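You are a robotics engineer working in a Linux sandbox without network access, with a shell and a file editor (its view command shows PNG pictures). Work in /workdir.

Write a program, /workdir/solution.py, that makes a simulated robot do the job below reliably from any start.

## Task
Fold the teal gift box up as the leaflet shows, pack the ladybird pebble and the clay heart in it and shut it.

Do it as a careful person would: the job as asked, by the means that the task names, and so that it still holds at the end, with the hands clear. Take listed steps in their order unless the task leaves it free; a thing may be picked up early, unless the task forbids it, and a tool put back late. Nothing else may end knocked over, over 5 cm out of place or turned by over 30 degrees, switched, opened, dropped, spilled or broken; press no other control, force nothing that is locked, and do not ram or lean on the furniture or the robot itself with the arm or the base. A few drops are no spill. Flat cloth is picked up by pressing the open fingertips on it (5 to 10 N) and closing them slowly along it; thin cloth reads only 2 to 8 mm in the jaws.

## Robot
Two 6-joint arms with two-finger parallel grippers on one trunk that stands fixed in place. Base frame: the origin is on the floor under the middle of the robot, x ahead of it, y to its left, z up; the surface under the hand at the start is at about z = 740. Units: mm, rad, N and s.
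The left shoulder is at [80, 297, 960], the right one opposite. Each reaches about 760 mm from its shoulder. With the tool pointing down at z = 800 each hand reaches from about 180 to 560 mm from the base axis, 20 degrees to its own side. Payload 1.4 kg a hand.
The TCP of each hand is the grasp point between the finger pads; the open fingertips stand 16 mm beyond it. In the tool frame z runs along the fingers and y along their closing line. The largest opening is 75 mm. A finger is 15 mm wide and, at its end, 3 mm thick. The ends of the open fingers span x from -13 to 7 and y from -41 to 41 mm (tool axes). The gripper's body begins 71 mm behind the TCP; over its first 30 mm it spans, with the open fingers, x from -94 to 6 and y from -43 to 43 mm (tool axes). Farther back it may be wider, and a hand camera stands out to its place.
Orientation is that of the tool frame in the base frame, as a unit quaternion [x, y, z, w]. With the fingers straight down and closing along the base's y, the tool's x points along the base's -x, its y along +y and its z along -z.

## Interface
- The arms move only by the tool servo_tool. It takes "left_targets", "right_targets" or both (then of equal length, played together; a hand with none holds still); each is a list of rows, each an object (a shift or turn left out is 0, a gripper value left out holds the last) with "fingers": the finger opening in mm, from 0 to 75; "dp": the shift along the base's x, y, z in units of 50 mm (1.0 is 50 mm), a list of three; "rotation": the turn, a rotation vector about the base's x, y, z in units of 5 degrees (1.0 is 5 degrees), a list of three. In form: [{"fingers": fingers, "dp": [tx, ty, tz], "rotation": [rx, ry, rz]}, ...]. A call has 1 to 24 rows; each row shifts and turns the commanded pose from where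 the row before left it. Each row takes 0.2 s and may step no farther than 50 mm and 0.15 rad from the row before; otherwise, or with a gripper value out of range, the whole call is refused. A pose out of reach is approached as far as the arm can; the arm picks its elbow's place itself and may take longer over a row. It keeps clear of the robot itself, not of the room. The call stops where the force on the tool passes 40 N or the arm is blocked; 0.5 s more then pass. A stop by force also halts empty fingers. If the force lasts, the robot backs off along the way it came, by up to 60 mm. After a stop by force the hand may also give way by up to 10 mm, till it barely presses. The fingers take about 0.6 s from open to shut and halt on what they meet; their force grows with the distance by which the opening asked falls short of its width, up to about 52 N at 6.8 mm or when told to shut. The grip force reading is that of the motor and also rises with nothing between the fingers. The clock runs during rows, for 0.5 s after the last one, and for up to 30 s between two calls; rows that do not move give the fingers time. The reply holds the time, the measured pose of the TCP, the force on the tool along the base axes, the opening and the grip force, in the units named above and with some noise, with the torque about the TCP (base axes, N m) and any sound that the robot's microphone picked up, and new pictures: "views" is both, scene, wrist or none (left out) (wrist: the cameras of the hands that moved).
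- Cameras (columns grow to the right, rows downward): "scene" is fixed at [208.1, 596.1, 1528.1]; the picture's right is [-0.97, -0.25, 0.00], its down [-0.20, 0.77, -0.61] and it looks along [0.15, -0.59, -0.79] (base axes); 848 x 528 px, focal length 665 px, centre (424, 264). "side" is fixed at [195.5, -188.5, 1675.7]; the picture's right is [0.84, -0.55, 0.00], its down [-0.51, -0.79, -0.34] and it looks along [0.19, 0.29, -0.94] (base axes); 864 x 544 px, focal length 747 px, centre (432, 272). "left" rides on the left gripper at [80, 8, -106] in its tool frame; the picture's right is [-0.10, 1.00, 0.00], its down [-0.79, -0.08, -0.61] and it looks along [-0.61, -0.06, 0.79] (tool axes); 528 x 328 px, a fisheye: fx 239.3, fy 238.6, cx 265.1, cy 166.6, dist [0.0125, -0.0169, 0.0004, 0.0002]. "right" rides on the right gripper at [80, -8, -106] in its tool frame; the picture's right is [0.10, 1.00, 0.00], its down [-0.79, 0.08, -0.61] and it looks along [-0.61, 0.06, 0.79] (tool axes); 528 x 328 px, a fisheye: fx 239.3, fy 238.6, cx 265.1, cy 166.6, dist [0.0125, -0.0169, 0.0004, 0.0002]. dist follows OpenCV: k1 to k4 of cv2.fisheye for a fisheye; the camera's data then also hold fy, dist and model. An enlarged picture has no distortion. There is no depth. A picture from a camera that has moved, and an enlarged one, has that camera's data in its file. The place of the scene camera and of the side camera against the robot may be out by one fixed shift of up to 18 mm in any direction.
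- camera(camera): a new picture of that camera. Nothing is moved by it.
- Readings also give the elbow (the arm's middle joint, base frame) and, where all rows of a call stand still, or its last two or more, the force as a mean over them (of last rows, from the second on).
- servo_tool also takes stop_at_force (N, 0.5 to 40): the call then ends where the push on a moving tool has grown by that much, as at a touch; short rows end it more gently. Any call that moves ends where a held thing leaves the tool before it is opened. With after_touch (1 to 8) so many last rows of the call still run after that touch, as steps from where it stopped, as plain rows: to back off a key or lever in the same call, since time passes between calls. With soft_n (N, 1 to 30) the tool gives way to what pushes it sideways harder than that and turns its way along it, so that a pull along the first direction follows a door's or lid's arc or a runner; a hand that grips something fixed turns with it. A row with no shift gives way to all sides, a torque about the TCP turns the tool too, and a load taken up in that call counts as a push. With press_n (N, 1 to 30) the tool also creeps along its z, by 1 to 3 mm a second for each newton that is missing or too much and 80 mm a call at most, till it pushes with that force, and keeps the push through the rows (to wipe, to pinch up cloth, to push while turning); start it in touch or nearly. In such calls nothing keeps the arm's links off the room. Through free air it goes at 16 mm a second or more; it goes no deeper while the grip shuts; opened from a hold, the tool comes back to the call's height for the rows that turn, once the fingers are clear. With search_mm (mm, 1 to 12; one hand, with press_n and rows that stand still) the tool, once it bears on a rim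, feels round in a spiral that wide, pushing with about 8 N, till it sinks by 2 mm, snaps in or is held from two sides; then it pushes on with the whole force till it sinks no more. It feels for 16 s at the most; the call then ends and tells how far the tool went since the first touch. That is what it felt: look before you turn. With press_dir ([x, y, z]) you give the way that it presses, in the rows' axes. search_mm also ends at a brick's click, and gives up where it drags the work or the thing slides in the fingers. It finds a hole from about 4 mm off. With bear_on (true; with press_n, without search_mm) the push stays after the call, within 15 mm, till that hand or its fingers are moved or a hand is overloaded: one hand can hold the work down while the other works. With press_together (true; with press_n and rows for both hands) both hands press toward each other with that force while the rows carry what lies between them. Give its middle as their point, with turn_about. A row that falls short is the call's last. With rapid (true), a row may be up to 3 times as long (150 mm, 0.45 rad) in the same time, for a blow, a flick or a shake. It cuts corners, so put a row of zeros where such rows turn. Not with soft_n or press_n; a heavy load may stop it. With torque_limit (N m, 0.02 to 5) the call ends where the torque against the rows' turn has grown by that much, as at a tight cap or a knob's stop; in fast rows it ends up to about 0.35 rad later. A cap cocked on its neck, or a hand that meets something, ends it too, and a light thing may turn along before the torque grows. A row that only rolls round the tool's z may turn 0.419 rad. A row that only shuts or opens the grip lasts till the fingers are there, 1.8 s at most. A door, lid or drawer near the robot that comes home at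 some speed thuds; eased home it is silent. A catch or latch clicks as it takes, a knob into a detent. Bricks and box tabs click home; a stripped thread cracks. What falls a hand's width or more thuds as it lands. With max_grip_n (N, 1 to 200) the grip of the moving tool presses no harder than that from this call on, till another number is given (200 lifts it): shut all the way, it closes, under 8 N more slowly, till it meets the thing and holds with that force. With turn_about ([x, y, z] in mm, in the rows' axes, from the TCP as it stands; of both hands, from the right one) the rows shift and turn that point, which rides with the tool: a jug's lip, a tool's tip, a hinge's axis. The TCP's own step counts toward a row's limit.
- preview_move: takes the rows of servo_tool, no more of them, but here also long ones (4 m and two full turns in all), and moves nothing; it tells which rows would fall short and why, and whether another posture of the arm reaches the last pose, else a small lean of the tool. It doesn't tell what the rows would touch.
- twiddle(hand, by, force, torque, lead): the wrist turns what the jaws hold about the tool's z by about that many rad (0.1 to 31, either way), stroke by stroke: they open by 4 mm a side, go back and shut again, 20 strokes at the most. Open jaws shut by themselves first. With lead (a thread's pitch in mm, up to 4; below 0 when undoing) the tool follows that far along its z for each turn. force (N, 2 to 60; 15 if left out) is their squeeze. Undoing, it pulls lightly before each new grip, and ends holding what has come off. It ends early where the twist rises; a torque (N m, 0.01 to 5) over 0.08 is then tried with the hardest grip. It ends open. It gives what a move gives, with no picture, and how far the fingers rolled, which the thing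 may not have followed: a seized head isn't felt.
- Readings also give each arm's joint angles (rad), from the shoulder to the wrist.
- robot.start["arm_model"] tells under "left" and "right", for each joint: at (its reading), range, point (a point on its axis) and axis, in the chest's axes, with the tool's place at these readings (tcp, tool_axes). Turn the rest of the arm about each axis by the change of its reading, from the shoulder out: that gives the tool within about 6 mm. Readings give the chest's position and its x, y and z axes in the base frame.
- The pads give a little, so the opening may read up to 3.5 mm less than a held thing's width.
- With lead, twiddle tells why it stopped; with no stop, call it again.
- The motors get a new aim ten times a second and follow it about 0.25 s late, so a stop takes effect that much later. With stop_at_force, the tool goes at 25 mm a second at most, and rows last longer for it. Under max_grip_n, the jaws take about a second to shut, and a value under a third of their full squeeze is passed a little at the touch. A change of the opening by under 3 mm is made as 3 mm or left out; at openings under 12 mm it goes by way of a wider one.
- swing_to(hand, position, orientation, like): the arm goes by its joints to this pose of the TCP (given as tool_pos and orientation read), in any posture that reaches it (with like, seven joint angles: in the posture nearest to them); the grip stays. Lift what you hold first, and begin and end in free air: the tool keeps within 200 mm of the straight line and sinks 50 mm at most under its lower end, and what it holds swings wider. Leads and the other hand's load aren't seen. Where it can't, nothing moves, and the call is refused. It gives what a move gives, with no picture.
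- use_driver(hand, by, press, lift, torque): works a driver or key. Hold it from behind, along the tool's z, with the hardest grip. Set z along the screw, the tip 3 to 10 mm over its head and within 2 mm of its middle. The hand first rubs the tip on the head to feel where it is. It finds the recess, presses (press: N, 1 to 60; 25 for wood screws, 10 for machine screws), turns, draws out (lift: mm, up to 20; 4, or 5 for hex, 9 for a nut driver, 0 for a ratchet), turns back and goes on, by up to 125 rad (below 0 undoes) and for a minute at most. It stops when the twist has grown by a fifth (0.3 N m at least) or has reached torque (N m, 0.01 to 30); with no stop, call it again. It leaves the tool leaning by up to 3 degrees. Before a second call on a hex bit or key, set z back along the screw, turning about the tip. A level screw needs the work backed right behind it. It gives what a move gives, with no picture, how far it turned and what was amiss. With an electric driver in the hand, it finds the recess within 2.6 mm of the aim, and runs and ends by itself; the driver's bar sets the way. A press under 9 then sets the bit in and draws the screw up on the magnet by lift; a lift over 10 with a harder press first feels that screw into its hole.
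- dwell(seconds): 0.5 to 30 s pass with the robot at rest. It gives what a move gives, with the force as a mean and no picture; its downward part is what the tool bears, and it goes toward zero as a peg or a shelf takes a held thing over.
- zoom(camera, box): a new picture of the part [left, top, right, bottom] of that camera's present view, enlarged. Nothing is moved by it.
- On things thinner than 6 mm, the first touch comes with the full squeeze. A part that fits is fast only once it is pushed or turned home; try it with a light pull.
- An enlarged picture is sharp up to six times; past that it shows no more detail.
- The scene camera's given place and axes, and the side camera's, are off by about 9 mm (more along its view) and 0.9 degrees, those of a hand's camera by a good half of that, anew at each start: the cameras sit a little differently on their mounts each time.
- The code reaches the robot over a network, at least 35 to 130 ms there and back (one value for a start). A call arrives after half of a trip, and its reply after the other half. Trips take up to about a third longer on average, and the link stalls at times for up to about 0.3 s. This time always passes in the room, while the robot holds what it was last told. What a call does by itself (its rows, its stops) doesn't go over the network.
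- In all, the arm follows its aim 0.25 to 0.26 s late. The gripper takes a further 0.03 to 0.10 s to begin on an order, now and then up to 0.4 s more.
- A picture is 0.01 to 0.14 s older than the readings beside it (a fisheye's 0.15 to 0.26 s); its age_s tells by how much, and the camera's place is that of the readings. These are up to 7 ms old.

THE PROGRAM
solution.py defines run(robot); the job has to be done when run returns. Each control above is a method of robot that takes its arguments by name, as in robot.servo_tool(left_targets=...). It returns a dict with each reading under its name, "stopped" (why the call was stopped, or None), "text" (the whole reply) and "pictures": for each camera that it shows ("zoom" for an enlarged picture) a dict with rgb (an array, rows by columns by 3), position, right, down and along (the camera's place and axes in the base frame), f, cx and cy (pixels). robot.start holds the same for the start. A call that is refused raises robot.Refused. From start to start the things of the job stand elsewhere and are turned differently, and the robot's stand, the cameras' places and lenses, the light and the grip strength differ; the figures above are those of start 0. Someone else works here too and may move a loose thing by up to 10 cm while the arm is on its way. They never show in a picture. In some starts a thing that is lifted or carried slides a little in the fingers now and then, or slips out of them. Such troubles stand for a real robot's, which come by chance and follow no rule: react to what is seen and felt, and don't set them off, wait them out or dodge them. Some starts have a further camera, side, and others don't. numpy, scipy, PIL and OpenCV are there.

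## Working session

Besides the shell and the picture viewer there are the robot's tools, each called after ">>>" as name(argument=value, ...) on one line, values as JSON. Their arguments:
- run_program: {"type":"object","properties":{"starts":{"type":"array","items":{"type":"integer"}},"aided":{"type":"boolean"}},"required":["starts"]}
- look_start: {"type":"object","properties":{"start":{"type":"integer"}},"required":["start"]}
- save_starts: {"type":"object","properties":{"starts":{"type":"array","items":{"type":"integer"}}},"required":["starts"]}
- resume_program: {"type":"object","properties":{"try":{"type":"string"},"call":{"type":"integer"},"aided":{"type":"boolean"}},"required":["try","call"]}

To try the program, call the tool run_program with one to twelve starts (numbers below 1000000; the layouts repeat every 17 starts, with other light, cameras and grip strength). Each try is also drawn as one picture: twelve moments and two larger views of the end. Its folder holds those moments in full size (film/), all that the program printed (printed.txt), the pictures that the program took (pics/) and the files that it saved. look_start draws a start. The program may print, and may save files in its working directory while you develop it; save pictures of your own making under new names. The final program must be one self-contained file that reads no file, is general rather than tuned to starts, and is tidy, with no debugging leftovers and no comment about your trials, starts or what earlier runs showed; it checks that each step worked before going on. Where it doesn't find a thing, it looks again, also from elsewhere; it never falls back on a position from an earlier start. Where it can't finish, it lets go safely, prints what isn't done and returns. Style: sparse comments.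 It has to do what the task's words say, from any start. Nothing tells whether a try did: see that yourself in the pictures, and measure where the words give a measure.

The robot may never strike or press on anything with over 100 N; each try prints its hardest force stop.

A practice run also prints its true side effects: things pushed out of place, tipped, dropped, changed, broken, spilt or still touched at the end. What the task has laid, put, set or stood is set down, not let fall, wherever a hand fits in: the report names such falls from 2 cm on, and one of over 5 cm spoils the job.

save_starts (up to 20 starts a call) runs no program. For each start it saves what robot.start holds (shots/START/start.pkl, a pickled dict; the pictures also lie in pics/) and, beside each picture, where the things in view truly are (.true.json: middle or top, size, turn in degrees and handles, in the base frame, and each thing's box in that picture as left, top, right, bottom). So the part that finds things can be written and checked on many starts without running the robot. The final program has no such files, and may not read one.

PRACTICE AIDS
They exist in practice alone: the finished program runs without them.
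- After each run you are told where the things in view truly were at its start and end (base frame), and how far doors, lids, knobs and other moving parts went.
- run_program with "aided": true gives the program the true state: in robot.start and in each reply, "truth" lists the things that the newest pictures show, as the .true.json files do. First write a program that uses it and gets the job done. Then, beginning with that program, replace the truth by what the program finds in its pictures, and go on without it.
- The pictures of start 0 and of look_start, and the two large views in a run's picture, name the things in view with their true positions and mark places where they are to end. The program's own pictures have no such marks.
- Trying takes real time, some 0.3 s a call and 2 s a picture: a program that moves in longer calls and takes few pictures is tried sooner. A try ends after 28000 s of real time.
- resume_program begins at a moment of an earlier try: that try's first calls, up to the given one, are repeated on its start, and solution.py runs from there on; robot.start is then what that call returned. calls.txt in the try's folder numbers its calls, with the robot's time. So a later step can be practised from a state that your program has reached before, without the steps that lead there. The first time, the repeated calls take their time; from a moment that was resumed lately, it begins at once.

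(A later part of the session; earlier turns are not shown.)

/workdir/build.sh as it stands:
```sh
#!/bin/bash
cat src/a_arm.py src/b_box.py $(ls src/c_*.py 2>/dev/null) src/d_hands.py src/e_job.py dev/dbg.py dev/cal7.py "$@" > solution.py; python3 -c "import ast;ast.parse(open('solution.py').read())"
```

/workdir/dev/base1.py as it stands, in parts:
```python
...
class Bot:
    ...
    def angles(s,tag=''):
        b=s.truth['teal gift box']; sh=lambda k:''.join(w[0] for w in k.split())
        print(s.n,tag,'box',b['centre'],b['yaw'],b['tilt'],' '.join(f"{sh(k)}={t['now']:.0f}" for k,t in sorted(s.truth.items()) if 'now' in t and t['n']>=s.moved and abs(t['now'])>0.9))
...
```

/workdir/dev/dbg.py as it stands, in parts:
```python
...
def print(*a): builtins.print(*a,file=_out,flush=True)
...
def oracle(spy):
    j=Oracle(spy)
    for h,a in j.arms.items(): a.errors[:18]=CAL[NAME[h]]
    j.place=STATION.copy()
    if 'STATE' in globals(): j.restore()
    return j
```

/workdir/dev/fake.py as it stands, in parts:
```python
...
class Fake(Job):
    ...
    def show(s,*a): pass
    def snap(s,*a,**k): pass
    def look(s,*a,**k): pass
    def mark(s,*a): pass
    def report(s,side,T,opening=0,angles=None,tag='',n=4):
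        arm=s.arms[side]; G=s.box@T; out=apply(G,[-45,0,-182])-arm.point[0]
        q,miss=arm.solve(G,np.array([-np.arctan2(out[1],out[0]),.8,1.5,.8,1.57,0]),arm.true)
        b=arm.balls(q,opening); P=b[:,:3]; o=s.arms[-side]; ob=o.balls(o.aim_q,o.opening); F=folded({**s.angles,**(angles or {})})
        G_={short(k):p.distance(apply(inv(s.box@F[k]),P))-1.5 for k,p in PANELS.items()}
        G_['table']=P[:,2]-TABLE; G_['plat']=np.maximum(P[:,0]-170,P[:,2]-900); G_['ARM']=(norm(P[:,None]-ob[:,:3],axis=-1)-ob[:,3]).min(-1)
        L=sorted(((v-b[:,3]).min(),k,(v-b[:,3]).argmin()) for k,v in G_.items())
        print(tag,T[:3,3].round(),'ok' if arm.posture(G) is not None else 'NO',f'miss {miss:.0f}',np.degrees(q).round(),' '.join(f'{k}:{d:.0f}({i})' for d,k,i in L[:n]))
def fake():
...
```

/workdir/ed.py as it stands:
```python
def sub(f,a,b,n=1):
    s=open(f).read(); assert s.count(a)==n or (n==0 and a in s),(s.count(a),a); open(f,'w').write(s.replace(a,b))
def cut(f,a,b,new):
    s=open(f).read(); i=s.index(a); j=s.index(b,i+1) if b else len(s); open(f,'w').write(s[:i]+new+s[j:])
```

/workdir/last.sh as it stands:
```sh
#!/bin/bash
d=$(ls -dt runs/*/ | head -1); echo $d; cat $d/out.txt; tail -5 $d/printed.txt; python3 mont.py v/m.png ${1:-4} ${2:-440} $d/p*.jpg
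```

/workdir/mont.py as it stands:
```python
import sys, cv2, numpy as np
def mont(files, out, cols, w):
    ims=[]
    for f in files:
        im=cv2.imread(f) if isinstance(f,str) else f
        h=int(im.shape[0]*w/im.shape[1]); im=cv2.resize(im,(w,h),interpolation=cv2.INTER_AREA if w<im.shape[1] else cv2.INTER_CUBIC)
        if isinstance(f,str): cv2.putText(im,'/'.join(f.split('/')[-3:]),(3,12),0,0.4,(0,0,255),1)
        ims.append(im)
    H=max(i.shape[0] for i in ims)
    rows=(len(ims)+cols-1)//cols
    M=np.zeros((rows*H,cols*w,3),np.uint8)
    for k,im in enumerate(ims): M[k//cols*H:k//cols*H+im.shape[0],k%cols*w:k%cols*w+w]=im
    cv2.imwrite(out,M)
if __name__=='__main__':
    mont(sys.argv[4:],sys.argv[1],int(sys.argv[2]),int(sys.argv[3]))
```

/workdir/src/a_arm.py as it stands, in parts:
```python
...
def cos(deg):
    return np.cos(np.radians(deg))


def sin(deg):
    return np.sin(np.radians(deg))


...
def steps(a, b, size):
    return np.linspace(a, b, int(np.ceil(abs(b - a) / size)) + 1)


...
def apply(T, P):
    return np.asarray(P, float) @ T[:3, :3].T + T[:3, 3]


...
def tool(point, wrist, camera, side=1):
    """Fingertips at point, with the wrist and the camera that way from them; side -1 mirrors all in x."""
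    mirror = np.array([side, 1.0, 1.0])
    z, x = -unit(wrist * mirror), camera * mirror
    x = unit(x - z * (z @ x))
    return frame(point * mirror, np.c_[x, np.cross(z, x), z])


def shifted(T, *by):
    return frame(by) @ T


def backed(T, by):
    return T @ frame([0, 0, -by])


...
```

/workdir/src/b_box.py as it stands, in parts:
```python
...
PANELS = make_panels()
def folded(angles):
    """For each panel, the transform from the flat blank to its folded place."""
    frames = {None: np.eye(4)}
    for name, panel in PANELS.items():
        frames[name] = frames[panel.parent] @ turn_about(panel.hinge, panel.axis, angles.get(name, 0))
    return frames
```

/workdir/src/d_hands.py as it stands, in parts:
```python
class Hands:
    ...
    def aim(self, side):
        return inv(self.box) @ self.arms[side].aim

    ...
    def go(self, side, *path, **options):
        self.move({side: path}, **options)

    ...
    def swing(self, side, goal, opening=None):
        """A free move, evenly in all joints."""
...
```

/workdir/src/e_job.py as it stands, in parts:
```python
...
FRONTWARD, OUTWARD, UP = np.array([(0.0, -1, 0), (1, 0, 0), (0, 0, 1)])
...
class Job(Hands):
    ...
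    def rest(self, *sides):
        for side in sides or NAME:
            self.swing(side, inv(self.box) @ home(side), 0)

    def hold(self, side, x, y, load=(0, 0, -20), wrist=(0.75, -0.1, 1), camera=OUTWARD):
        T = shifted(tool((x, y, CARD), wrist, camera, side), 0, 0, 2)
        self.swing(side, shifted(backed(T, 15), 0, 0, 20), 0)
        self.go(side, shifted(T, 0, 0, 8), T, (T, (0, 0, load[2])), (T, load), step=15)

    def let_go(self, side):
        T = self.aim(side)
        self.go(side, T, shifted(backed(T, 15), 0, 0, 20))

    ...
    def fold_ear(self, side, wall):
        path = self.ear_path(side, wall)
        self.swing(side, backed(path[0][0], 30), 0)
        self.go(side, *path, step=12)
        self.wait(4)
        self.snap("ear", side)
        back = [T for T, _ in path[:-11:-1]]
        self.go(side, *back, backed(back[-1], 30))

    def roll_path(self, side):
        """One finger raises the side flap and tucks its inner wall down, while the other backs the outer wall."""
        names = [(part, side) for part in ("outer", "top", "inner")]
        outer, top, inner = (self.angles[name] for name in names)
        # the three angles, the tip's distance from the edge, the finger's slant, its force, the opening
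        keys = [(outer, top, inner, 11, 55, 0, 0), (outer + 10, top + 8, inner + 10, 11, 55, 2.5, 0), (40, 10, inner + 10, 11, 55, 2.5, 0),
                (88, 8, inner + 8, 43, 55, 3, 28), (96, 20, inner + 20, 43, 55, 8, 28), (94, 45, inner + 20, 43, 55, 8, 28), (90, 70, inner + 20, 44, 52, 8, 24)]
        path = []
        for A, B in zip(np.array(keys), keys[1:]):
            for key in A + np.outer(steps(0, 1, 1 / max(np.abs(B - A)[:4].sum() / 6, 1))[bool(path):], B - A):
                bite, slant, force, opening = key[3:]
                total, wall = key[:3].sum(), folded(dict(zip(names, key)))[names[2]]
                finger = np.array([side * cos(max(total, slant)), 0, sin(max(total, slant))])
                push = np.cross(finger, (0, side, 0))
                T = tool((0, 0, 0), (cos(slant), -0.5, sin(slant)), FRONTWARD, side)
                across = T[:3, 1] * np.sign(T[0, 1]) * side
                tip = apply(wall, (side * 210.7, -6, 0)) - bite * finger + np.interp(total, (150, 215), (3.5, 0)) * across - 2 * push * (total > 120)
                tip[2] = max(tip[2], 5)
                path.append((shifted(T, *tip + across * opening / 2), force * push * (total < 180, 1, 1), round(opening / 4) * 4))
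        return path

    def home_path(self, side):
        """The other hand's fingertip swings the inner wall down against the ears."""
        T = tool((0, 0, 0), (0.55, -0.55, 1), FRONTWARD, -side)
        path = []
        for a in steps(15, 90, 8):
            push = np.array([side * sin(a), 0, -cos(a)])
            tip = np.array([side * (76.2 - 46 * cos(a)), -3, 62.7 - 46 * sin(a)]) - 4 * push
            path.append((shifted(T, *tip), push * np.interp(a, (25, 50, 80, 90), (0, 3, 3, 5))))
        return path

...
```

```bash
cd /workdir && python3 - <<'E'
from ed import *
f='src/e_job.py'
sub(f,"self.swing(side, backed(path[0][0], 30), 0)\n        self.go(side, *path, step=12)","self.swing(side, shifted(backed(path[0][0], 30), *20 * PANELS[wall].out), 0)\n        self.go(side, shifted(path[0][0], *10 * PANELS[wall].out), *path, step=12)")
cut(f,"    def home_path",None,'''    def brace(self, side, *walls):
        """The fingers' slanted backs bear on the ears' edges and draw them in, which stands the long walls up."""
        path = []
        for s in steps(0, 1, 0.15):
            spots = np.array([apply(folded({**self.angles, wall: self.angles[wall] * (1 - s) + 88 * s})[wall + " ear", side], (side * 116, 97 * PANELS[wall].out[1], 1.5)) for wall in walls])
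            T = shifted(tool((-18, 0, 4), (sin(48), 0, cos(48)), UP, side), *spots.mean(0))
            path.append((T, (0, 0, -8 * len(walls)), np.clip(np.ptp(spots[:, 1]) - 5, 0, 75)))
        T, load, opening = path[0]
        self.swing(side, shifted(T, 0, 0, 25), opening)
        self.go(side, shifted(T, 0, 0, 6), T, *path, path[-1], step=10)

    def roll(self, side):
        path = self.roll_path(side)
        before = shifted(path[0][0], 14 * side, 0, 0)
        self.swing(side, backed(before, 30), 0)
        self.go(side, before, *path, step=15)
        self.show("roll", side); self.snap("roll", side, -side)
        keys = [(76, 48, 0.7, 9, 22), (77, 46, 0.45, 12, 19), (77, 42, 0.4, 0, 26), (75, 32, 0.15, 0, 30), (74, 14, 0, 0, 30), (77, 14, 0, 0, 18), (80, 14, 0, 0, 0)]
        for x, z, lean, force, opening in keys:
            self.go(side, *[(tool((x, -4, z), (lean, -0.45, 0.85), FRONTWARD, side), (0, 0, -force), opening)] * 3)
            self.show("pinch", side); self.snap("pinch", -side)
        self.mark("pinch")
        self.latch(side)

    def latch(self, side):
        """With the fingers astride the rolled wall, the palm presses its ridge down till the tab clicks."""
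        def astride(y, z, lean, force, opening):
            T = tool((80, y, z), (0, -sin(lean), cos(lean)), FRONTWARD, side)
            return [(T, np.r_[-force * UP, np.cross(85 * T[:3, 2], force * UP)], opening)] * 3

        self.go(side, *astride(5, 22, 30, 0, 13), *astride(28, 22, 46, 0, 13), *astride(28, 22, 46, 0, 9.5), *astride(28, 13, 46, 0, 9.5))
        clicks = self.clicks
        for force in (10, 16, 20, 24, 28):
            self.go(side, *astride(28, 13, 46, force, 9.5))
            self.show("latch", side); self.snap("latch", -side)
            if self.clicks > clicks:
                break
        self.go(side, *astride(28, 14, 46, 0, 20), *astride(28, 80, 46, 0, 25))
''')
E
cat > t10.py <<'E'
import sys; sys.path.insert(0,'dev'); from fake import load
globals().update(load('runs/049_start7/mark_ears.txt'))
j=fake(); print(j.angles)
j.hold(1,45,0,(0,0,-20),(.65,-.1,1)); j.fold_ear(-1,'front'); j.let_go(1); j.rest(); j.angles['front ear',-1]=96
j.report(-1,tool((58,0,65),(sin(48),0,cos(48)),UP,-1),75)
j.brace(-1,'front','back'); j.angles.update(front=88,back=88)
j.report(-1,j.aim(-1),22)
for T,F,o in j.roll_path(1)[::6]: j.report(1,T,o)
j.roll(1)
j.report(1,tool((80,28,13),(0,-sin(46),cos(46)),FRONTWARD,1),10,n=8)
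j.report(1,tool((74,-4,14),(0,-.45,.85),FRONTWARD,1),30,n=8)
E
python3 t10.py
```

```text
{'front': 56.3, 'back': 58.5, 'lid': 0.2, 'tuck': -0.6, ('front ear', -1): -1.3, ('back ear', -1): 95.8, ('wing', -1): 0.0, ('outer', -1): 0.1, ('top', -1): 0.6, ('inner', -1): 18.6, ('front ear', 1): 95.8, ('back ear', 1): 95.8, ('wing', 1): 1.3, ('outer', 1): 0.0, ('top', 1): 0.6, ('inner', 1): 18.3}
 [-58.   0.  65.] ok miss 0 [ 12.  39. 118.  11.  42. 109.] feL:-0(1) beL:0(9) back:36(9) iL:36(24)
 [-58.  -0.  55.] ok miss 0 [ 12.  41. 118.   9.  42. 108.] feL:1(1) beL:1(9) wL:9(16) iL:27(24)
 [205.  -6.   8.] ok miss 0 [  0.  28. 142. -23.  61.  13.] iR:-3(1) table:7(0) tR:51(0) plat:54(29)
 [183.  -6.  55.] ok miss 0 [  4.  17. 141. -13.  63.  17.] iR:37(0) table:54(0) plat:54(29) tR:60(0)
 [144.  -6.  92.] ok miss 0 [ 12.  11. 138.  -7.  67.  24.] plat:55(29) wR:55(3) front:73(0) feR:74(0)
 [116.  -6.  89.] ok miss 0 [ 17.  12. 137. -10.  71.  29.] wR:37(5) front:49(0) feR:49(0) plat:55(29)
 [94. -6. 77.] ok miss 0 [ 21.  16. 137. -14.  73.  32.] feR:30(0) wR:33(5) beR:38(8) front:43(0)
 [77. -6. 70.] ok miss 0 [ 24.  18. 136. -16.  75.  35.] feR:16(8) beR:23(8) wR:30(7) front:32(10)
 [70. -6. 62.] ok miss 0 [ 25.  20. 136. -18.  76.  35.] feR:6(8) beR:13(8) wR:27(23) front:28(10)
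 [80. 28. 13.] ok miss 0 [ 42.  32. 128. -21. 120.  28.] beR:-10(2) feR:-5(4) base:8(0) oR:8(8) table:9(29) front:10(27) back:19(0) wR:20(13)
 [74. -4. 14.] ok miss 0 [ 40.  32. 117.   7. 109.  32.] feR:1(12) beR:5(11) oR:10(8) base:10(0) front:12(14) table:13(8) wR:14(22) lid:15(24)
```

```bash
cd /workdir && cat > dev/x2.py <<'E'
def main(spy):
    j=oracle(spy)
    j.hold(1,45,0,(0,0,-20),(.65,-.1,1)); j.fold_ear(-1,'front'); j.let_go(1); j.rest(); j.look(); j.mark('ears4')
    j.trace=2
    j.brace(-1,'front','back'); j.trace=0; j.snap('brace',1,-1); j.look(); j.mark('brace')
    j.trace=8; j.roll(1); j.trace=0; j.rest(1); j.look(); j.let_go(-1); j.rest(); j.look(); j.mark('rollR')
E
./build.sh runs/049_start7/mark_ears.txt dev/x2.py
```

```text
(no output)
```

>>> resume_program(try="049_start7", call=225, aided=true)

```text
start 7: the program ran to its end; ended at 472 s after 80 calls; force stops 0; side effects: none; picture: runs/066_start7/film.png
truly, at the start (base frame, mm): teal gift box middle [364.0, -8.0, 741.0], turned -98.0 degrees; ladybird pebble middle [286.0, 249.0, 751.0], turned -126.0 degrees; teal gift box inside top [368.0, -8.0, 743.0], turned -98.0 degrees; clay heart middle [290.0, -398.0, 748.0], turned -104.0 degrees; teal gift box right inner wall middle [340.0, -187.0, 741.0], turned to -0.0 degrees (shut 90.0, open 0.0); teal gift box right wall top middle [345.0, -154.0, 741.0], turned to -0.0 degrees (shut 90.0, open 0.0); teal gift box right outer wall middle [349.0, -121.0, 741.0], turned to -0.0 degrees (shut 90.0, open 0.0); teal gift box right back ear middle [428.0, -118.0, 741.0], turned to 0.0 degrees (shut 90.0, open 0.0); teal gift box right lid wing middle [507.0, -122.0, 741.0], turned to 0.0 degrees (shut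 90.0, open 0.0); teal gift box right front ear middle [273.0, -98.0, 741.0], turned to -0.0 degrees (shut 90.0, open 0.0); teal gift box left front ear middle [300.0, 103.0, 741.0], turned to -0.0 degrees (shut 90.0, open 0.0); teal gift box front wall middle [286.0, 3.0, 741.0], turned to 0.0 degrees (shut 90.0, open 0.0); teal gift box back wall middle [443.0, -18.0, 741.0], turned to -0.0 degrees (shut 90.0, open 0.0); teal gift box left outer wall middle [379.0, 105.0, 741.0], turned to -0.0 degrees (shut 90.0, open 0.0); teal gift box left wall top middle [384.0, 139.0, 741.0], turned to -0.0 degrees (shut 90.0, open 0.0); teal gift box lid middle [520.0, -28.0, 741.0], turned to -0.0 degrees (shut 90.0, open 0.0)
truly, at the end (base frame, mm): teal gift box middle [413.0, 5.0, 741.0], turned -90.0 degrees; ladybird pebble middle [286.0, 249.0, 751.0], turned -126.0 degrees; teal gift box inside top [417.0, 5.0, 743.0], turned -90.0 degrees; clay heart middle [290.0, -398.0, 748.0], turned -104.0 degrees; teal gift box left inner wall middle [413.0, 184.0, 753.0], turned to 18.5 degrees (shut 90.0, open 0.0); teal gift box right wall top middle [413.0, -116.0, 793.0], turned to 34.5 degrees (shut 90.0, open 0.0); teal gift box left wall top middle [413.0, 153.0, 743.0], turned to 0.6 degrees (shut 90.0, open 0.0); teal gift box right inner wall middle [413.0, -88.0, 804.0], turned to 78.5 degrees (shut 90.0, open 0.0); teal gift box left lid wing middle [486.0, 99.0, 847.0], turned to 0.0 degrees (shut 90.0, open 0.0); teal gift box right lid wing middle [486.0, -89.0, 847.0], turned to 1.3 degrees (shut 90.0, open 0.0); teal gift box left front ear middle [374.0, 85.0, 776.0], turned to 91.3 degrees (shut 90.0, open 0.0); teal gift box left outer wall middle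 [413.0, 119.0, 742.0], turned to 0.9 degrees (shut 90.0, open 0.0); teal gift box right outer wall middle [413.0, -97.0, 766.0], turned to 51.5 degrees (shut 90.0, open 0.0); teal gift box right front ear middle [374.0, -75.0, 776.0], turned to 88.4 degrees (shut 90.0, open 0.0); teal gift box left back ear middle [448.0, 83.0, 774.0], turned to 94.5 degrees (shut 90.0, open 0.0); teal gift box right back ear middle [447.0, -75.0, 774.0], turned to 88.3 degrees (shut 90.0, open 0.0)
truly, parts that move: teal gift box right inner wall turns from 90 (shut) to 0 (open) degrees: -0 at the start, -0 to 136 on the way, 78.5 at the end; teal gift box right wall top turns from 90 (shut) to 0 (open) degrees: -0 at the start, -0 to 61 on the way, 34.5 at the end; teal gift box right outer wall turns from 90 (shut) to 0 (open) degrees: -0 at the start, -0 to 90.9 on the way, 51.5 at the end; teal gift box right back ear turns from 90 (shut) to 0 (open) degrees: 0 at the start, 0 to 96.3 on the way, 88.3 at the end; teal gift box right lid wing turns from 90 (shut) to 0 (open) degrees: 0 at the start, 0 to 1.3 on the way, 1.3 at the end; teal gift box right front ear turns from 90 (shut) to 0 (open) degrees: -0 at the start, -0 to 95.8 on the way, 88.4 at the end; teal gift box left front ear turns from 90 (shut) to 0 (open) degrees: -0 at the start, -1.3 to 172 on the way, 91.3 at the end; teal gift box front wall turns from 90 (shut) to 0 (open) degrees: 0 at the start, 0 to 84.8 on the way, 69.8 at the end
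```

```bash
cd /workdir && ./last.sh 5 380 | cut -c1-230
```

```text
runs/066_start7/
232 t=386 ear [405.0, 0.0, 741.0] -93.0 0 front=55 back=59 feL=172 beL=96 iL=19 feR=96 beR=96 iR=18
241 t=401 look [405.0, 0.0, 741.0] -93.0 0 feL=100 beL=96 iL=19 feR=96 beR=96 iR=18
MARK ears4 241
   243 2 [-57.  -1.  68.] e [0. 0. 2.] [0. 0. 0.] F [-1. -1.  3.] o 74.9 g 0.0 [405.0, 0.0, 741.0] -93.0 front=56 back=59 feL=100 beL=96 iL=19 feR=96 beR=96 iR=18
   244 4 [-59.  -2.  62.] e [-2. -1. -2.] [-1.  2.  1.] F [-0.  1. 19.] o 74.6 g 0.0 [405.0, 0.0, 741.0] -93.0 front=56 back=59 feL=101 beL=96 iL=19 feR=96 beR=96 iR=18
   245 6 [-59.  -1.  60.] e [-2. -1. -2.] [-1.  1.  1.] F [ 0. -1. 18.] o 57.0 g 0.1 [405.0, 0.0, 741.0] -93.0 front=65 back=67 feL=101 beL=96 iL=19 feR=96 beR=96 iR=18
   246 8 [-59.  -1.  57.] e [-2. -0. -2.] [-0.  2.  1.] F [-0. -2. 19.] o 40.5 g 0.1 [405.0, 0.0, 741.0] -93.0 front=74 back=74 feL=101 beL=96 iL=19 feR=96 beR=96
   247 10 [-59.  -1.  52.] e [-2. -0. -2.] [-0.  2.  0.] F [ 0. -4. 19.] o 23.8 g 0.1 [405.0, 0.0, 741.0] -93.0 front=83 back=84 feL=101 beL=97 iL=19 feR=96 beR=96
   248 12 [-59.  -1.  52.] e [-2. -0. -2.] [-0.  2.  0.] F [ 0. -2. 19.] o 23.8 g 0.1 [405.0, 0.0, 741.0] -93.0 front=83 back=84 feL=101 beL=98 iL=19 feR=96 beR=96
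250 t=412 brace [405.0, 0.0, 741.0] -93.0 0 front=83 back=84 feL=101 beL=98 iL=19 feR=96 beR=96
254 t=413 look [405.0, 0.0, 741.0] -93.0 0 front=83 back=84 feL=101 beL=98 iL=19 feR=96 beR=96
MARK brace 254
   256 8 [177.  -4.  61.] e [-5.  2.  6.] [1. 2. 1.] F [ 1. -1. -3.] o 0.0 g 40.9 [406.0, 0.0, 742.0] -93.0 front=83 back=84 feL=102 beL=98 feR=96 oR=13 tR=10 iR=37
   257 16 [127.  -5.  99.] e [-7.  1.  7.] [1. 2. 1.] F [ 4. -2. -0.] o 7.8 g 0.2 [406.0, 0.0, 741.0] -93.0 front=83 back=84 feL=102 beL=98 feR=96 oR=50 tR=11 iR=37
   258 24 [92. -7. 88.] e [-9. -1.  6.] [0. 2. 1.] F [ 3. -2.  2.] o 23.5 g 0.1 [406.0, 0.0, 741.0] -93.0 front=83 back=84 feL=102 beL=98 feR=96 beR=96 oR=82 tR=7 iR=30
   259 32 [73. -8. 70.] e [-4. -2.  0.] [-0.  1.  1.] F [ 4. -2.  5.] o 27.7 g 0.8 [406.0, 0.0, 741.0] -93.0 front=83 back=84 feL=102 beL=98 feR=96 beR=96 oR=91 tR=21 iR=46
   260 40 [ 80. -12.  47.] e [ 10.  -6. -13.] [-2. -2. -1.] F [-2.  1.  5.] o 27.8 g 1.8 [406.0, 0.0, 741.0] -93.0 front=83 back=84 feL=102 beL=99 feR=88 beR=89 oR=85 tR=19 iR=113
   261 48 [ 79. -12.  45.] e [  8.  -6. -10.] [-1. -2. -1.] F [-0. -1.  8.] o 24.8 g 5.0 [406.0, 0.0, 741.0] -93.0 front=83 back=84 feL=102 beL=99 feR=89 beR=89 oR=87 tR=9 iR=127
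261 roll R p [ 79.1 -12.1  45.1] err [  8.4  -6.1 -10.3] F [-0.1 -1.1  7.9] o 24.8 g 5.0 q [ 25.  22. 139. -24.  76.  38.]
263 t=429 roll [406.0, 0.0, 741.0] -93.0 0 front=83 back=84 feL=102 beL=99 feR=89 beR=89 oR=87 tR=9 iR=127
  >> 264 stopped in row 2 (right hand): the held thing left the tool; the commanded pose is now the measured one
265 pinch R p [ 76.7 -11.8  40.3] err [ 0.7 -7.8 -7.7] F [-2.9 -1.6  9.2] o 24.0 g 16.5 q [ 22.  26. 135. -20.  69.  35.]
266 t=432 pinch [406.0, 3.0, 741.0] -93.0 0 front=84 back=84 feL=109 beL=105 feR=89 beR=89 oR=89 tR=7 iR=136
  >> 267 stopped in row 5 (right hand): the held thing left the tool; the commanded pose is now the measured one
268 pinch R p [ 76.4 -12.8  39.9] err [-0.6 -8.8 -6.1] F [-3.1  0.5  9.9] o 19.4 g 4.0 q [ 28.  23. 132. -10.  82.  34.]
269 t=435 pinch [407.0, 5.0, 741.0] -93.0 0 front=84 back=84 feL=104 beL=102 feR=90 beR=90 oR=90 tR=17 iR=136
270 pinch R p [73.3 -8.1 41.7] err [-3.7 -4.1 -0.3] F [ 1.9 -1.8  1.1] o 26.4 g 0.3 q [ 29.  23. 131. -10.  84.  34.]
271 t=437 pinch [407.0, 5.0, 741.0] -93.0 0 front=84 back=84 feL=104 beL=102 feR=89 beR=89 oR=88 tR=15 iR=128
272 pinch R p [69.5 -2.5 35.1] err [-5.5  1.5  3.1] F [ 2.9 -3.1  1.3] o 30.4 g 0.1 q [ 36.  26. 123.   1. 100.  34.]
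273 t=438 pinch [407.0, 5.0, 741.0] -93.0 0 front=84 back=84 feL=104 beL=102 feR=89 beR=89 oR=89 tR=15 iR=131
274 pinch R p [67.5 -0.4 18.5] err [-6.5  3.6  4.5] F [ 2.6 -1.9  1.9] o 30.4 g 0.3 q [ 41.  32. 115.   8. 110.  36.]
275 t=440 pinch [407.0, 5.0, 741.0] -93.0 0 front=84 back=84 feL=104 beL=102 feR=90 beR=90 oR=90 tR=20 iR=135
276 pinch R p [73.3  0.4 17.5] err [-3.7  4.4  3.5] F [-1.9  1.7  1. ] o 17.9 g 5.4 q [ 40.  32. 116.   8. 111.  35.]
277 t=442 pinch [407.0, 5.0, 741.0] -93.0 0 front=84 back=84 feL=104 beL=102 feR=90 beR=90 oR=90 tR=41 iR=127
278 pinch R p [77.7  0.4 17.3] err [-2.3  4.4  3.2] F [-4.9  2.3  1.4] o 8.2 g 52.7 q [ 40.  32. 116.   7. 111.  34.]
279 t=443 pinch [407.0, 5.0, 741.0] -93.0 0 front=84 back=84 feL=104 beL=102 feR=90 beR=90 oR=90 tR=57 iR=123
MARK pinch 279
  >> 280 stopped in row 10 (right hand): the held thing left the tool; the commanded pose is now the measured one
   281 8 [78. 16. 14.] e [ -2. -12.  -8.] [-2. -0.  1.] F [-0. -3.  0.] o 9.1 g 5.4 [412.0, 5.0, 742.0] -91.0 front=84 back=84 feL=99 beL=95 feR=90 beR=90 oR=90 tR=60 iR=120
   282 16 [78. 18. 13.] e [ -2. -10.   0.] [-2. -0.  1.] F [ 1. -4.  6.] o 9.1 g 6.0 [413.0, 5.0, 741.0] -90.0 front=85 back=84 feL=99 beL=95 feR=90 beR=90 oR=90 tR=60 iR=119
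283 latch R p [77.2 17.5  7.1] err [ -2.8 -10.5  -5.9] F [-0.7 -2.6 10.7] o 9.1 g 6.8 q [ 43.  33. 128. -19. 121.  29.]
284 t=450 latch [413.0, 5.0, 741.0] -90.0 0 front=85 back=84 feL=99 beL=95 feR=90 beR=90 oR=90 tR=61 iR=119
285 latch R p [77.3 16.2  5.2] err [ -2.7 -11.8  -7.8] F [-1.4 -2.7 15.7] o 9.1 g 6.1 q [ 43.  33. 128. -18. 121.  30.]
286 t=451 latch [413.0, 5.0, 741.0] -90.0 0 front=85 back=84 feL=99 beL=95 feR=90 beR=90 oR=90 tR=61 iR=119
287 latch R p [77.7 14.9  3.9] err [ -2.3 -13.1  -9.1] F [-0.3 -0.8 19. ] o 9.1 g 6.2 q [ 43.  33. 128. -18. 120.  30.]
288 t=453 latch [413.0, 5.0, 741.0] -90.0 0 front=85 back=84 feL=99 beL=95 feR=90 beR=90 oR=90 tR=61 iR=119
289 latch R p [78.9 12.4  1.6] err [ -1.1 -15.6 -11.4] F [ 0.2 -3.2 24.1] o 9.1 g 6.2 q [ 43.  33. 128. -18. 120.  30.]
290 t=454 latch [413.0, 5.0, 741.0] -90.0 0 front=85 back=84 feL=99 beL=94 feR=90 beR=90 oR=90 tR=61 iR=119
291 latch R p [80.1  9.9 -3. ] err [  0.1 -18.1 -16. ] F [-1.  -1.8 25.2] o 9.1 g 6.3 q [ 43.  34. 128. -18. 120.  30.]
292 t=455 latch [413.0, 5.0, 741.0] -90.0 0 front=85 back=84 feL=99 beL=94 feR=90 beR=90 oR=90 tR=61 iR=119
298 t=463 look [413.0, 5.0, 742.0] -90.0 0 front=85 back=84 feL=98 beL=95 iL=18 feR=88 beR=88
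305 t=472 look [413.0, 5.0, 741.0] -90.0 0 feL=91 beL=94 iL=18 feR=88 beR=88 oR=52 tR=34 iR=78
MARK rollR 305
```

```bash
cd /workdir; python3 - <<'E'
from ed import *
f='src/e_job.py'
sub(f,"* (1 - s) + 88 * s}","* (1 - s) + 91 * s}")
sub(f,"-8 * len(walls)","-10 * len(walls)")
cut(f,"    def roll_path","    def brace",'''    def raise_path(self, side):
        """One finger gets under the side flap and stands it up, while the other opens to back its outer wall."""
        names = [(part, side) for part in ("outer", "top", "inner")]
        outer, top, inner = (self.angles[name] for name in names)
        # the three angles, the tip's distance from the edge, its force, the opening
        keys = np.array([(outer, top, inner, 11, 0, 0), (outer + 10, top + 8, inner + 10, 11, 2, 0), (40, 10, inner + 10, 11, 2, 0), (88, 8, inner + 8, 43, 2.5, 28)])
        T = tool((0, 0, 0), (cos(55), -0.5, sin(55)), FRONTWARD, side)
        across, path = T[:3, 1] * np.sign(T[0, 1]) * side, []
        for A, B in zip(keys, keys[1:]):
            for *angles, bite, force, opening in A + np.outer(steps(0, 1, 7 / np.abs(B - A)[:4].sum())[bool(path):], B - A):
                slant = max(sum(angles), 55)
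                finger = np.array([side * cos(slant), 0, sin(slant)])
                tip = apply(folded(dict(zip(names, angles)))[names[2]], (side * 210.7, -6, 0)) - bite * finger + 3.5 * across
                tip[2] = max(tip[2], 5)
                path.append((shifted(T, *tip + across * opening / 2), force * np.cross(finger, (0, side, 0)), round(opening / 4) * 4))
        return path

''')
cut(f,"    def roll(",None,'''    def roll(self, side):
        """The open jaws come down over the raised flap and double it over the ears."""
        path = self.raise_path(side)
        before = shifted(path[0][0], 14 * side, 0, 0)
        self.swing(side, backed(before, 30), 0)
        keys = [((77, -6, 73), (0.7, -0.6, 1), (-6, 0, -5)), ((72, -4, 56), (0.6, -0.62, 1), (-2, 0, -6)), ((73, 8, 36), (0.25, -0.75, 1), (0, 0, -2))]
        self.go(side, before, *path, *[(tool(p, wrist, FRONTWARD, side), np.multiply(load, (side, 1, 1)), 28) for p, wrist, load in keys], step=10)
        self.show("roll", side); self.snap("roll", side, -side)
        self.latch(side)

    def latch(self, side):
        """The jaws pinch the rolled wall flat, and the palm presses its ridge down till the tab clicks."""
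        def astride(x, z, opening, force=0):
            T = tool((x, 28, z), (0, -sin(46), cos(46)), FRONTWARD, side)
            return [(T, np.r_[-force * UP, np.cross(85 * T[:3, 2], force * UP)], opening)] * 3

        for key in ((74, 18, 28), (77, 18, 18), (80, 18, 0), (80, 18, 9.5)):
            self.go(side, *astride(*key))
            self.show("pinch", side); self.snap("pinch", -side)
        clicks = self.clicks
        for force in (8, 16, 20, 24, 28):
            self.go(side, *astride(80, 13, 9.5, force))
            self.show("latch", side); self.snap("latch", -side)
            if self.clicks > clicks:
                break
        self.go(side, *astride(80, 14, 20), *astride(80, 80, 25))
''')
E
cat > dev/x2.py <<'E'
def main(spy):
    j=oracle(spy)
    j.brace(-1,'front','back'); j.snap('brace',1,-1); j.look(); j.mark('brace')
    j.trace=8; j.roll(1); j.trace=0; j.rest(1); j.look(); j.let_go(-1); j.rest(); j.look(); j.mark('rollR')
    j.hold(1,38,-8,(0,0,-20),(.5,-.3,1)); j.look()
    j.trace=8; j.roll(-1); j.trace=0; j.rest(-1); j.let_go(1); j.rest(); j.look(); j.mark('rollL')
E
./build.sh runs/066_start7/mark_ears4.txt dev/x2.py
```

```text
(no output)
```

>>> resume_program(try="066_start7", call=241, aided=true)

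```text
start 7: the program ran to its end; ended at 493 s after 79 calls; force stops 1, the hardest at 41 N; side effects: gift box is still touched; gift box left side is still touched; gift box left inner is still touched; picture: runs/067_start7/film.png
truly, at the start (base frame, mm): teal gift box middle [364.0, -8.0, 741.0], turned -98.0 degrees; ladybird pebble middle [286.0, 249.0, 751.0], turned -126.0 degrees; teal gift box inside top [368.0, -8.0, 743.0], turned -98.0 degrees; clay heart middle [290.0, -398.0, 748.0], turned -104.0 degrees; teal gift box right inner wall middle [340.0, -187.0, 741.0], turned to -0.0 degrees (shut 90.0, open 0.0); teal gift box right wall top middle [345.0, -154.0, 741.0], turned to -0.0 degrees (shut 90.0, open 0.0); teal gift box right outer wall middle [349.0, -121.0, 741.0], turned to -0.0 degrees (shut 90.0, open 0.0); teal gift box right back ear middle [428.0, -118.0, 741.0], turned to 0.0 degrees (shut 90.0, open 0.0); teal gift box right lid wing middle [507.0, -122.0, 741.0], turned to 0.0 degrees (shut 90.0, open 0.0); teal gift box right front ear middle [273.0, -98.0, 741.0], turned to -0.0 degrees (shut 90.0, open 0.0); teal gift box left front ear middle [300.0, 103.0, 741.0], turned to -0.0 degrees (shut 90.0, open 0.0); teal gift box front wall middle [286.0, 3.0, 741.0], turned to 0.0 degrees (shut 90.0, open 0.0); teal gift box back wall middle [443.0, -18.0, 741.0], turned to -0.0 degrees (shut 90.0, open 0.0); teal gift box left outer wall middle [379.0, 105.0, 741.0], turned to -0.0 degrees (shut 90.0, open 0.0); teal gift box left wall top middle [384.0, 139.0, 741.0], turned to -0.0 degrees (shut 90.0, open 0.0); teal gift box lid middle [520.0, -28.0, 741.0], turned to -0.0 degrees (shut 90.0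, open 0.0)
truly, at the end (base frame, mm): teal gift box middle [450.0, 16.0, 741.0], turned -80.0 degrees; ladybird pebble middle [286.0, 249.0, 751.0], turned -126.0 degrees; teal gift box inside top [454.0, 17.0, 743.0], turned -80.0 degrees; clay heart middle [290.0, -398.0, 748.0], turned -104.0 degrees; teal gift box left wall top middle [440.0, 72.0, 793.0], turned to 135.8 degrees (shut 90.0, open 0.0); teal gift box left outer wall middle [438.0, 86.0, 769.0], turned to 115.4 degrees (shut 90.0, open 0.0); teal gift box left inner wall middle [444.0, 49.0, 770.0], turned to -28.0 degrees (shut 90.0, open 0.0); teal gift box right front ear middle [412.0, -69.0, 777.0], turned to 95.7 degrees (shut 90.0, open 0.0); teal gift box front wall middle [382.0, 5.0, 764.0], turned to 48.4 degrees (shut 90.0, open 0.0); teal gift box left back ear middle [498.0, 89.0, 771.0], turned to 143.3 degrees (shut 90.0, open 0.0); teal gift box right outer wall middle [468.0, -88.0, 762.0], turned to 42.6 degrees (shut 90.0, open 0.0); teal gift box left front ear middle [381.0, 68.0, 771.0], turned to 145.8 degrees (shut 90.0, open 0.0); teal gift box right inner wall middle [468.0, -85.0, 806.0], turned to 53.3 degrees (shut 90.0, open 0.0); teal gift box back wall middle [519.0, 29.0, 764.0], turned to 46.8 degrees (shut 90.0, open 0.0); teal gift box right back ear middle [516.0, -51.0, 777.0], turned to 95.7 degrees (shut 90.0, open 0.0); teal gift box right wall top middle [472.0, -110.0, 786.0], turned to 50.2 degrees (shut 90.0, open 0.0)
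truly, parts that move: teal gift box right inner wall turns from 90 (shut) to 0 (open) degrees: -0 at the start, -0 to 91.3 on the way, 53.3 at the end; teal gift box right wall top turns from 90 (shut) to 0 (open) degrees: -0 at the start, -0 to 98.1 on the way, 50.2 at the end; teal gift box right outer wall turns from 90 (shut) to 0 (open) degrees: -0 at the start, -0 to 90.7 on the way, 42.6 at the end; teal gift box right back ear turns from 90 (shut) to 0 (open) degrees: 0 at the start, 0 to 101 on the way, 95.7 at the end; teal gift box right lid wing turns from 90 (shut) to 0 (open) degrees: 0 at the start, 0 to 1.3 on the way, 1.3 at the end; teal gift box right front ear turns from 90 (shut) to 0 (open) degrees: -0 at the start, -0 to 100.9 on the way, 95.7 at the end; teal gift box left front ear turns from 90 (shut) to 0 (open) degrees: -0 at the start, -1.3 to 172 on the way, 145.8 at the end; teal gift box front wall turns from 90 (shut) to 0 (open) degrees: 0 at the start, 0 to 92.9 on the way, 48.4 at the end
```

```bash
cd /workdir && ./last.sh 5 380 | cut -c1-230
```

```text
runs/067_start7/
245 t=409 brace [405.0, 0.0, 741.0] -93.0 0 front=86 back=87 feL=101 beL=97 iL=19 feR=96 beR=96
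250 t=410 look [405.0, 0.0, 741.0] -93.0 0 front=86 back=87 feL=101 beL=97 iL=19 feR=96 beR=96
MARK brace 250
   252 8 [171.  -5.  70.] e [-4.  1.  3.] [0. 1. 1.] F [ 2.  1. -3.] o 0.0 g 40.5 [406.0, 0.0, 742.0] -93.0 front=86 back=87 feL=102 beL=97 oR=20 tR=10 iR=35
   253 16 [116.  -5.  96.] e [-5.  1.  6.] [1. 2. 1.] F [ 4. -3.  0.] o 11.8 g 0.0 [406.0, 0.0, 741.0] -93.0 front=86 back=87 feL=102 beL=98 feR=96 beR=96 oR=60 tR=9 iR=34
   254 24 [72. -8. 73.] e [-5. -2.  0.] [-0.  1.  1.] F [ 6. -1.  2.] o 27.7 g 0.1 [406.0, 0.0, 741.0] -93.0 front=86 back=87 feL=102 beL=98 feR=96 beR=96 oR=91 tR=22 iR=41
   255 32 [58. 28. 67.] e [-15.  20.  31.] [4. 4. 0.] F [ 6. -7. 16.] o 27.7 g 0.1 [424.0, 13.0, 741.0] -80.0 front=90 back=90 feL=118 beL=118 wL=-2 feR=101 beR=101 oR=91 tR=39 iR=46
255 roll R p [58.3 27.7 67.3] err [-14.7  19.7  31.3] F [ 5.6 -7.2 16.2] o 27.7 g 0.1 q [ 36.  21. 129. -15. 103.  35.]
257 t=424 roll [424.0, 13.0, 741.0] -80.0 0 front=90 back=90 feL=118 beL=118 wL=-2 feR=101 beR=101 oR=91 tR=39 iR=46
258 pinch R p [59.7 43.4 37.5] err [-14.3  15.4  19.5] F [ 1.6 -2.1  4.6] o 27.8 g 0.4 q [ 43.  31. 126. -21. 122.  31.]
259 t=426 pinch [427.0, 15.0, 741.0] -78.0 0 front=91 back=91 feL=120 beL=122 wL=-7 feR=93 beR=93 oR=90 tR=98 iR=57
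260 pinch R p [60.8 43.6 37.3] err [-16.2  15.6  19.2] F [ 1.5 -1.2  4.8] o 21.1 g 27.9 q [ 42.  31. 126. -22. 121.  29.]
261 t=427 pinch [427.0, 16.0, 741.0] -78.0 0 front=91 back=90 feL=122 beL=123 wL=-6 feR=96 beR=96 oR=91 tR=88 iR=75
262 pinch R p [58.  41.8 37.5] err [-22.   13.8  19.5] F [ 2.  -2.2  3.4] o 16.6 g 45.7 q [ 42.  30. 127. -23. 119.  29.]
263 t=429 pinch [428.0, 19.0, 741.0] -81.0 0 front=91 back=91 feL=127 beL=121 oL=2 feR=96 beR=96 oR=91 tR=80 iR=86
264 pinch R p [58.  41.8 37.5] err [-22.   13.8  19.5] F [ 1.1 -3.3  2.4] o 16.6 g 45.5 q [ 42.  30. 127. -23. 120.  29.]
265 t=430 pinch [428.0, 19.0, 741.0] -81.0 0 front=91 back=91 feL=127 beL=121 oL=2 feR=96 beR=96 oR=91 tR=80 iR=86
266 latch R p [58.  40.1 34.8] err [-22.   12.1  21.8] F [ 2.1 -3.6 14.8] o 16.0 g 42.3 q [ 42.  31. 127. -24. 119.  29.]
267 t=432 latch [428.0, 19.0, 741.0] -81.0 0 front=91 back=91 feL=127 beL=121 oL=2 feR=96 beR=96 oR=90 tR=78 iR=89
268 latch R p [58.4 38.1 32.5] err [-21.6  10.1  19.5] F [ 3.5 -4.5 22.2] o 15.8 g 41.0 q [ 42.  31. 128. -24. 119.  28.]
269 t=433 latch [428.0, 19.0, 741.0] -81.0 0 front=91 back=91 feL=127 beL=121 oL=2 feR=96 beR=95 oR=90 tR=78 iR=90
270 latch R p [59.3 35.9 28.1] err [-20.7   7.9  15.1] F [ 3.9 -5.  24. ] o 15.7 g 40.7 q [ 43.  31. 128. -24. 119.  28.]
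271 t=434 latch [428.0, 19.0, 741.0] -81.0 0 front=91 back=91 feL=127 beL=121 oL=2 feR=95 beR=95 oR=90 tR=77 iR=91
272 latch R p [60.5 33.5 24.8] err [-19.6   5.5  11.8] F [ 4.5 -5.  26.2] o 15.7 g 40.0 q [ 43.  32. 128. -24. 119.  28.]
273 t=435 latch [428.0, 19.0, 741.0] -81.0 0 front=91 back=91 feL=127 beL=121 oL=2 feR=95 beR=95 oR=90 tR=77 iR=91
274 latch R p [60.2 32.7 23.6] err [-19.8   4.7  10.6] F [ 2.8 -6.1 29.3] o 15.5 g 40.2 q [ 43.  32. 128. -24. 119.  28.]
275 t=437 latch [428.0, 19.0, 741.0] -81.0 0 front=91 back=91 feL=127 beL=121 oL=2 feR=95 beR=95 oR=90 tR=77 iR=91
281 t=445 look [427.0, 19.0, 741.0] -82.0 0 front=93 back=92 feL=130 beL=123 wL=-3 iL=18 feR=89 beR=89
289 t=456 look [427.0, 19.0, 741.0] -82.0 0 feL=100 beL=96 iL=18 feR=89 beR=89 oR=52 tR=50 iR=53
MARK rollR 289
296 t=467 look [436.0, 21.0, 741.0] -77.0 0 front=70 back=77 feL=100 beL=96 iL=18 feR=96 beR=96 oR=40 tR=57 iR=61
   298 8 [-168.   -5.   72.] e [5. 1. 4.] [ 0. -1. -1.] F [-1.  3. -6.] o 0.0 g 40.7 [436.0, 21.0, 741.0] -77.0 front=70 back=77 feL=100 beL=96 oL=20 tL=10 iL=36 feR=96 beR=96 oR=40 tR=57 iR=61
   299 16 [-114.   -5.   97.] e [6. 1. 6.] [ 0. -1. -1.] F [-3. -5.  2.] o 11.8 g 0.0 [436.0, 21.0, 741.0] -77.0 front=70 back=77 feL=100 oL=60 tL=9 iL=35 feR=96 beR=96 oR=40 tR=57 iR=61
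   300 24 [-68.  -8.  76.] e [ 9. -2.  3.] [-0. -1. -1.] F [-4. -1.  3.] o 27.5 g 0.1 [436.0, 21.0, 741.0] -77.0 front=70 back=76 feL=105 beL=118 oL=96 tL=13 iL=39 feR=96 beR=96 oR=40 iR=61
   301 32 [-50.   1.  55.] e [23. -7. 19.] [-1. -5. -3.] F [-1. -4.  8.] o 28.2 g 2.1 [436.0, 21.0, 741.0] -77.0 front=50 back=50 feL=157 beL=157 oL=119 tL=21 iL=52 feR=96 beR=96 oR=40 tR=57 iR=61
301 roll L p [-49.7   1.3  55.2] err [23.3 -6.7 19.2] F [-1.1 -4.2  8. ] o 28.2 g 2.1 q [ 33.  24. 127.  -8. 101.  47.]
303 t=482 roll [436.0, 21.0, 741.0] -77.0 0 front=50 back=50 feL=157 beL=157 oL=119 tL=24 iL=52 feR=96 beR=96 oR=40 tR=57 iR=61
304 pinch L p [-52.7  28.1  42.3] err [21.4  0.1 24.3] F [-7.3 -9.2 13.8] o 28.0 g 2.3 q [ 38.  32. 120.  -8. 121.  42.]
305 t=483 pinch [439.0, 20.0, 741.0] -78.0 0 front=47 back=47 feL=148 beL=147 oL=117 tL=82 iL=35 feR=96 beR=96 oR=39 tR=57 iR=61
306 pinch L p [-55.   30.6  44.8] err [22.   2.6 26.8] F [-0.3 -7.8 13.1] o 22.6 g 34.9 q [ 38.  31. 121.  -9. 123.  41.]
307 t=484 pinch [440.0, 20.0, 741.0] -79.0 0 front=48 back=47 feL=141 beL=140 oL=114 tL=101 iL=19 feR=96 beR=96 oR=40 tR=57 iR=61
308 pinch L p [-55.9  31.9  47. ] err [24.1  3.9 29. ] F [ 0.3 -8.5 12.9] o 18.9 g 53.2 q [ 38.  31. 121. -10. 123.  41.]
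309 t=486 pinch [440.0, 20.0, 741.0] -79.0 0 front=47 back=47 feL=141 beL=140 oL=113 tL=103 iL=17 feR=96 beR=96 oR=39 tR=57 iR=61
310 pinch L p [-56.1  32.   47. ] err [23.9  4.  29. ] F [-0.4 -7.8 12.4] o 18.6 g 52.0 q [ 38.  31. 121. -10. 123.  41.]
311 t=487 pinch [440.0, 20.0, 741.0] -79.0 0 front=47 back=46 feL=141 beL=139 oL=113 tL=105 iL=14 feR=96 beR=96 oR=39 tR=57 iR=61
312 latch L p [-56.7  31.2  45.1] err [23.3  3.2 32.1] F [ -4.  -13.   25.5] o 18.2 g 50.7 q [ 39.  31. 122. -11. 123.  41.]
313 t=488 latch [440.0, 20.0, 741.0] -79.0 0 front=46 back=46 feL=140 beL=139 oL=113 tL=108 iL=11 feR=96 beR=96 oR=39 tR=57 iR=61
314 latch L p [-59.1  28.9  39.4] err [20.9  0.9 26.4] F [ -3.4 -14.4  29.9] o 17.9 g 48.4 q [ 39.  32. 122. -11. 124.  41.]
315 t=490 latch [441.0, 20.0, 741.0] -79.0 0 front=46 back=45 feL=140 beL=139 oL=114 tL=111 iL=7 feR=96 beR=96 oR=39 tR=57 iR=61
316 latch L p [-59.9  28.1  38.1] err [20.2  0.1 25.1] F [ -3.5 -14.8  32.9] o 17.8 g 47.1 q [ 39.  32. 122. -11. 124.  41.]
317 t=491 latch [441.0, 20.0, 741.0] -79.0 0 front=45 back=45 feL=141 beL=140 oL=114 tL=115 iL=3 feR=96 beR=96 oR=39 tR=57 iR=61
318 latch L p [-60.2  26.7  34. ] err [19.8 -1.3 21. ] F [ -2.9 -14.4  33.9] o 12.5 g 24.9 q [ 39.  32. 122. -12. 124.  41.]
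319 t=492 latch [441.0, 20.0, 741.0] -79.0 0 front=46 back=44 feL=153 beL=152 oL=120 tL=168 iL=-64 feR=96 beR=96 oR=39 tR=57 iR=61
  >> 320 stops so far: 1, the hardest at 41 N
  >> 320 stopped in row 2 (left hand): the force on the tool passed its limit at 41 N (the readings are from after the stop); the commanded pose is now the measured one
TROUBLE a move was cut short (stopped in row 2 (left hand): the force on the tool passed its limit at 41 N (the readings are from after the stop); the commanded pose is now the measured one)
```

```bash
cd /workdir && cat > dev/x2.py <<'E'
def main(spy):
    j=oracle(spy); j.look()
    j.go(1,(j.aim(1),(0,0,0),24),j.aim(1),j.aim(1))
    j.latch(1); j.rest(1); j.look(); j.let_go(-1); j.rest(); j.look(); j.mark('rollR')
E
./build.sh runs/066_start7/mark_pinch.txt dev/x2.py
```

```text
(no output)
```

>>> resume_program(try="066_start7", call=279, aided=true)

```text
start 7: the program ran to its end; ended at 476 s after 38 calls; force stops 0; side effects: none; picture: runs/068_start7/film.png
truly, at the start (base frame, mm): teal gift box middle [364.0, -8.0, 741.0], turned -98.0 degrees; ladybird pebble middle [286.0, 249.0, 751.0], turned -126.0 degrees; teal gift box inside top [368.0, -8.0, 743.0], turned -98.0 degrees; clay heart middle [290.0, -398.0, 748.0], turned -104.0 degrees; teal gift box right inner wall middle [340.0, -187.0, 741.0], turned to -0.0 degrees (shut 90.0, open 0.0); teal gift box right wall top middle [345.0, -154.0, 741.0], turned to -0.0 degrees (shut 90.0, open 0.0); teal gift box right outer wall middle [349.0, -121.0, 741.0], turned to -0.0 degrees (shut 90.0, open 0.0); teal gift box right back ear middle [428.0, -118.0, 741.0], turned to 0.0 degrees (shut 90.0, open 0.0); teal gift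 box right lid wing middle [507.0, -122.0, 741.0], turned to 0.0 degrees (shut 90.0, open 0.0); teal gift box right front ear middle [273.0, -98.0, 741.0], turned to -0.0 degrees (shut 90.0, open 0.0); teal gift box left front ear middle [300.0, 103.0, 741.0], turned to -0.0 degrees (shut 90.0, open 0.0); teal gift box front wall middle [286.0, 3.0, 741.0], turned to 0.0 degrees (shut 90.0, open 0.0); teal gift box back wall middle [443.0, -18.0, 741.0], turned to -0.0 degrees (shut 90.0, open 0.0); teal gift box left outer wall middle [379.0, 105.0, 741.0], turned to -0.0 degrees (shut 90.0, open 0.0); teal gift box left wall top middle [384.0, 139.0, 741.0], turned to -0.0 degrees (shut 90.0, open 0.0); teal gift box lid middle [520.0, -28.0, 741.0], turned to -0.0 degrees (shut 90.0, open 0.0)
truly, at the end (base frame, mm): teal gift box middle [408.0, 6.0, 741.0], turned -93.0 degrees; ladybird pebble middle [286.0, 249.0, 751.0], turned -126.0 degrees; teal gift box inside top [412.0, 6.0, 743.0], turned -93.0 degrees; clay heart middle [290.0, -398.0, 748.0], turned -104.0 degrees; teal gift box left inner wall middle [418.0, 185.0, 752.0], turned to 18.5 degrees (shut 90.0, open 0.0); teal gift box right lid wing middle [455.0, -91.0, 850.0], turned to 1.3 degrees (shut 90.0, open 0.0); teal gift box left lid wing middle [466.0, 97.0, 850.0], turned to 0.0 degrees (shut 90.0, open 0.0); teal gift box left wall top middle [416.0, 154.0, 742.0], turned to 0.6 degrees (shut 90.0, open 0.0); teal gift box right wall top middle [403.0, -74.0, 803.0], turned to 89.7 degrees (shut 90.0, open 0.0); teal gift box left outer wall middle [414.0, 120.0, 742.0], turned to 0.1 degrees (shut 90.0, open 0.0); teal gift box left front ear middle [383.0, 86.0, 771.0], turned to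 95.3 degrees (shut 90.0, open 0.0); teal gift box right outer wall middle [403.0, -77.0, 772.0], turned to 89.5 degrees (shut 90.0, open 0.0); teal gift box left back ear middle [441.0, 83.0, 771.0], turned to 94.0 degrees (shut 90.0, open 0.0); teal gift box right front ear middle [375.0, -72.0, 771.0], turned to 89.4 degrees (shut 90.0, open 0.0); teal gift box right inner wall middle [404.0, -70.0, 773.0], turned to 89.6 degrees (shut 90.0, open 0.0); teal gift box right back ear middle [432.0, -75.0, 771.0], turned to 89.4 degrees (shut 90.0, open 0.0)
truly, parts that move: teal gift box right inner wall turns from 90 (shut) to 0 (open) degrees: -0 at the start, -0 to 136 on the way, 89.6 at the end; teal gift box right wall top turns from 90 (shut) to 0 (open) degrees: -0 at the start, -0 to 89.7 on the way, 89.7 at the end; teal gift box right outer wall turns from 90 (shut) to 0 (open) degrees: -0 at the start, -0 to 90.9 on the way, 89.5 at the end; teal gift box right back ear turns from 90 (shut) to 0 (open) degrees: 0 at the start, 0 to 96.3 on the way, 89.4 at the end; teal gift box right lid wing turns from 90 (shut) to 0 (open) degrees: 0 at the start, 0 to 1.3 on the way, 1.3 at the end; teal gift box right front ear turns from 90 (shut) to 0 (open) degrees: -0 at the start, -0 to 95.7 on the way, 89.4 at the end; teal gift box left front ear turns from 90 (shut) to 0 (open) degrees: -0 at the start, -0 to 119.3 on the way, 95.3 at the end; teal gift box front wall turns from 90 (shut) to 0 (open) degrees: 0 at the start, 0 to 87.8 on the way, 87.8 at the end
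```

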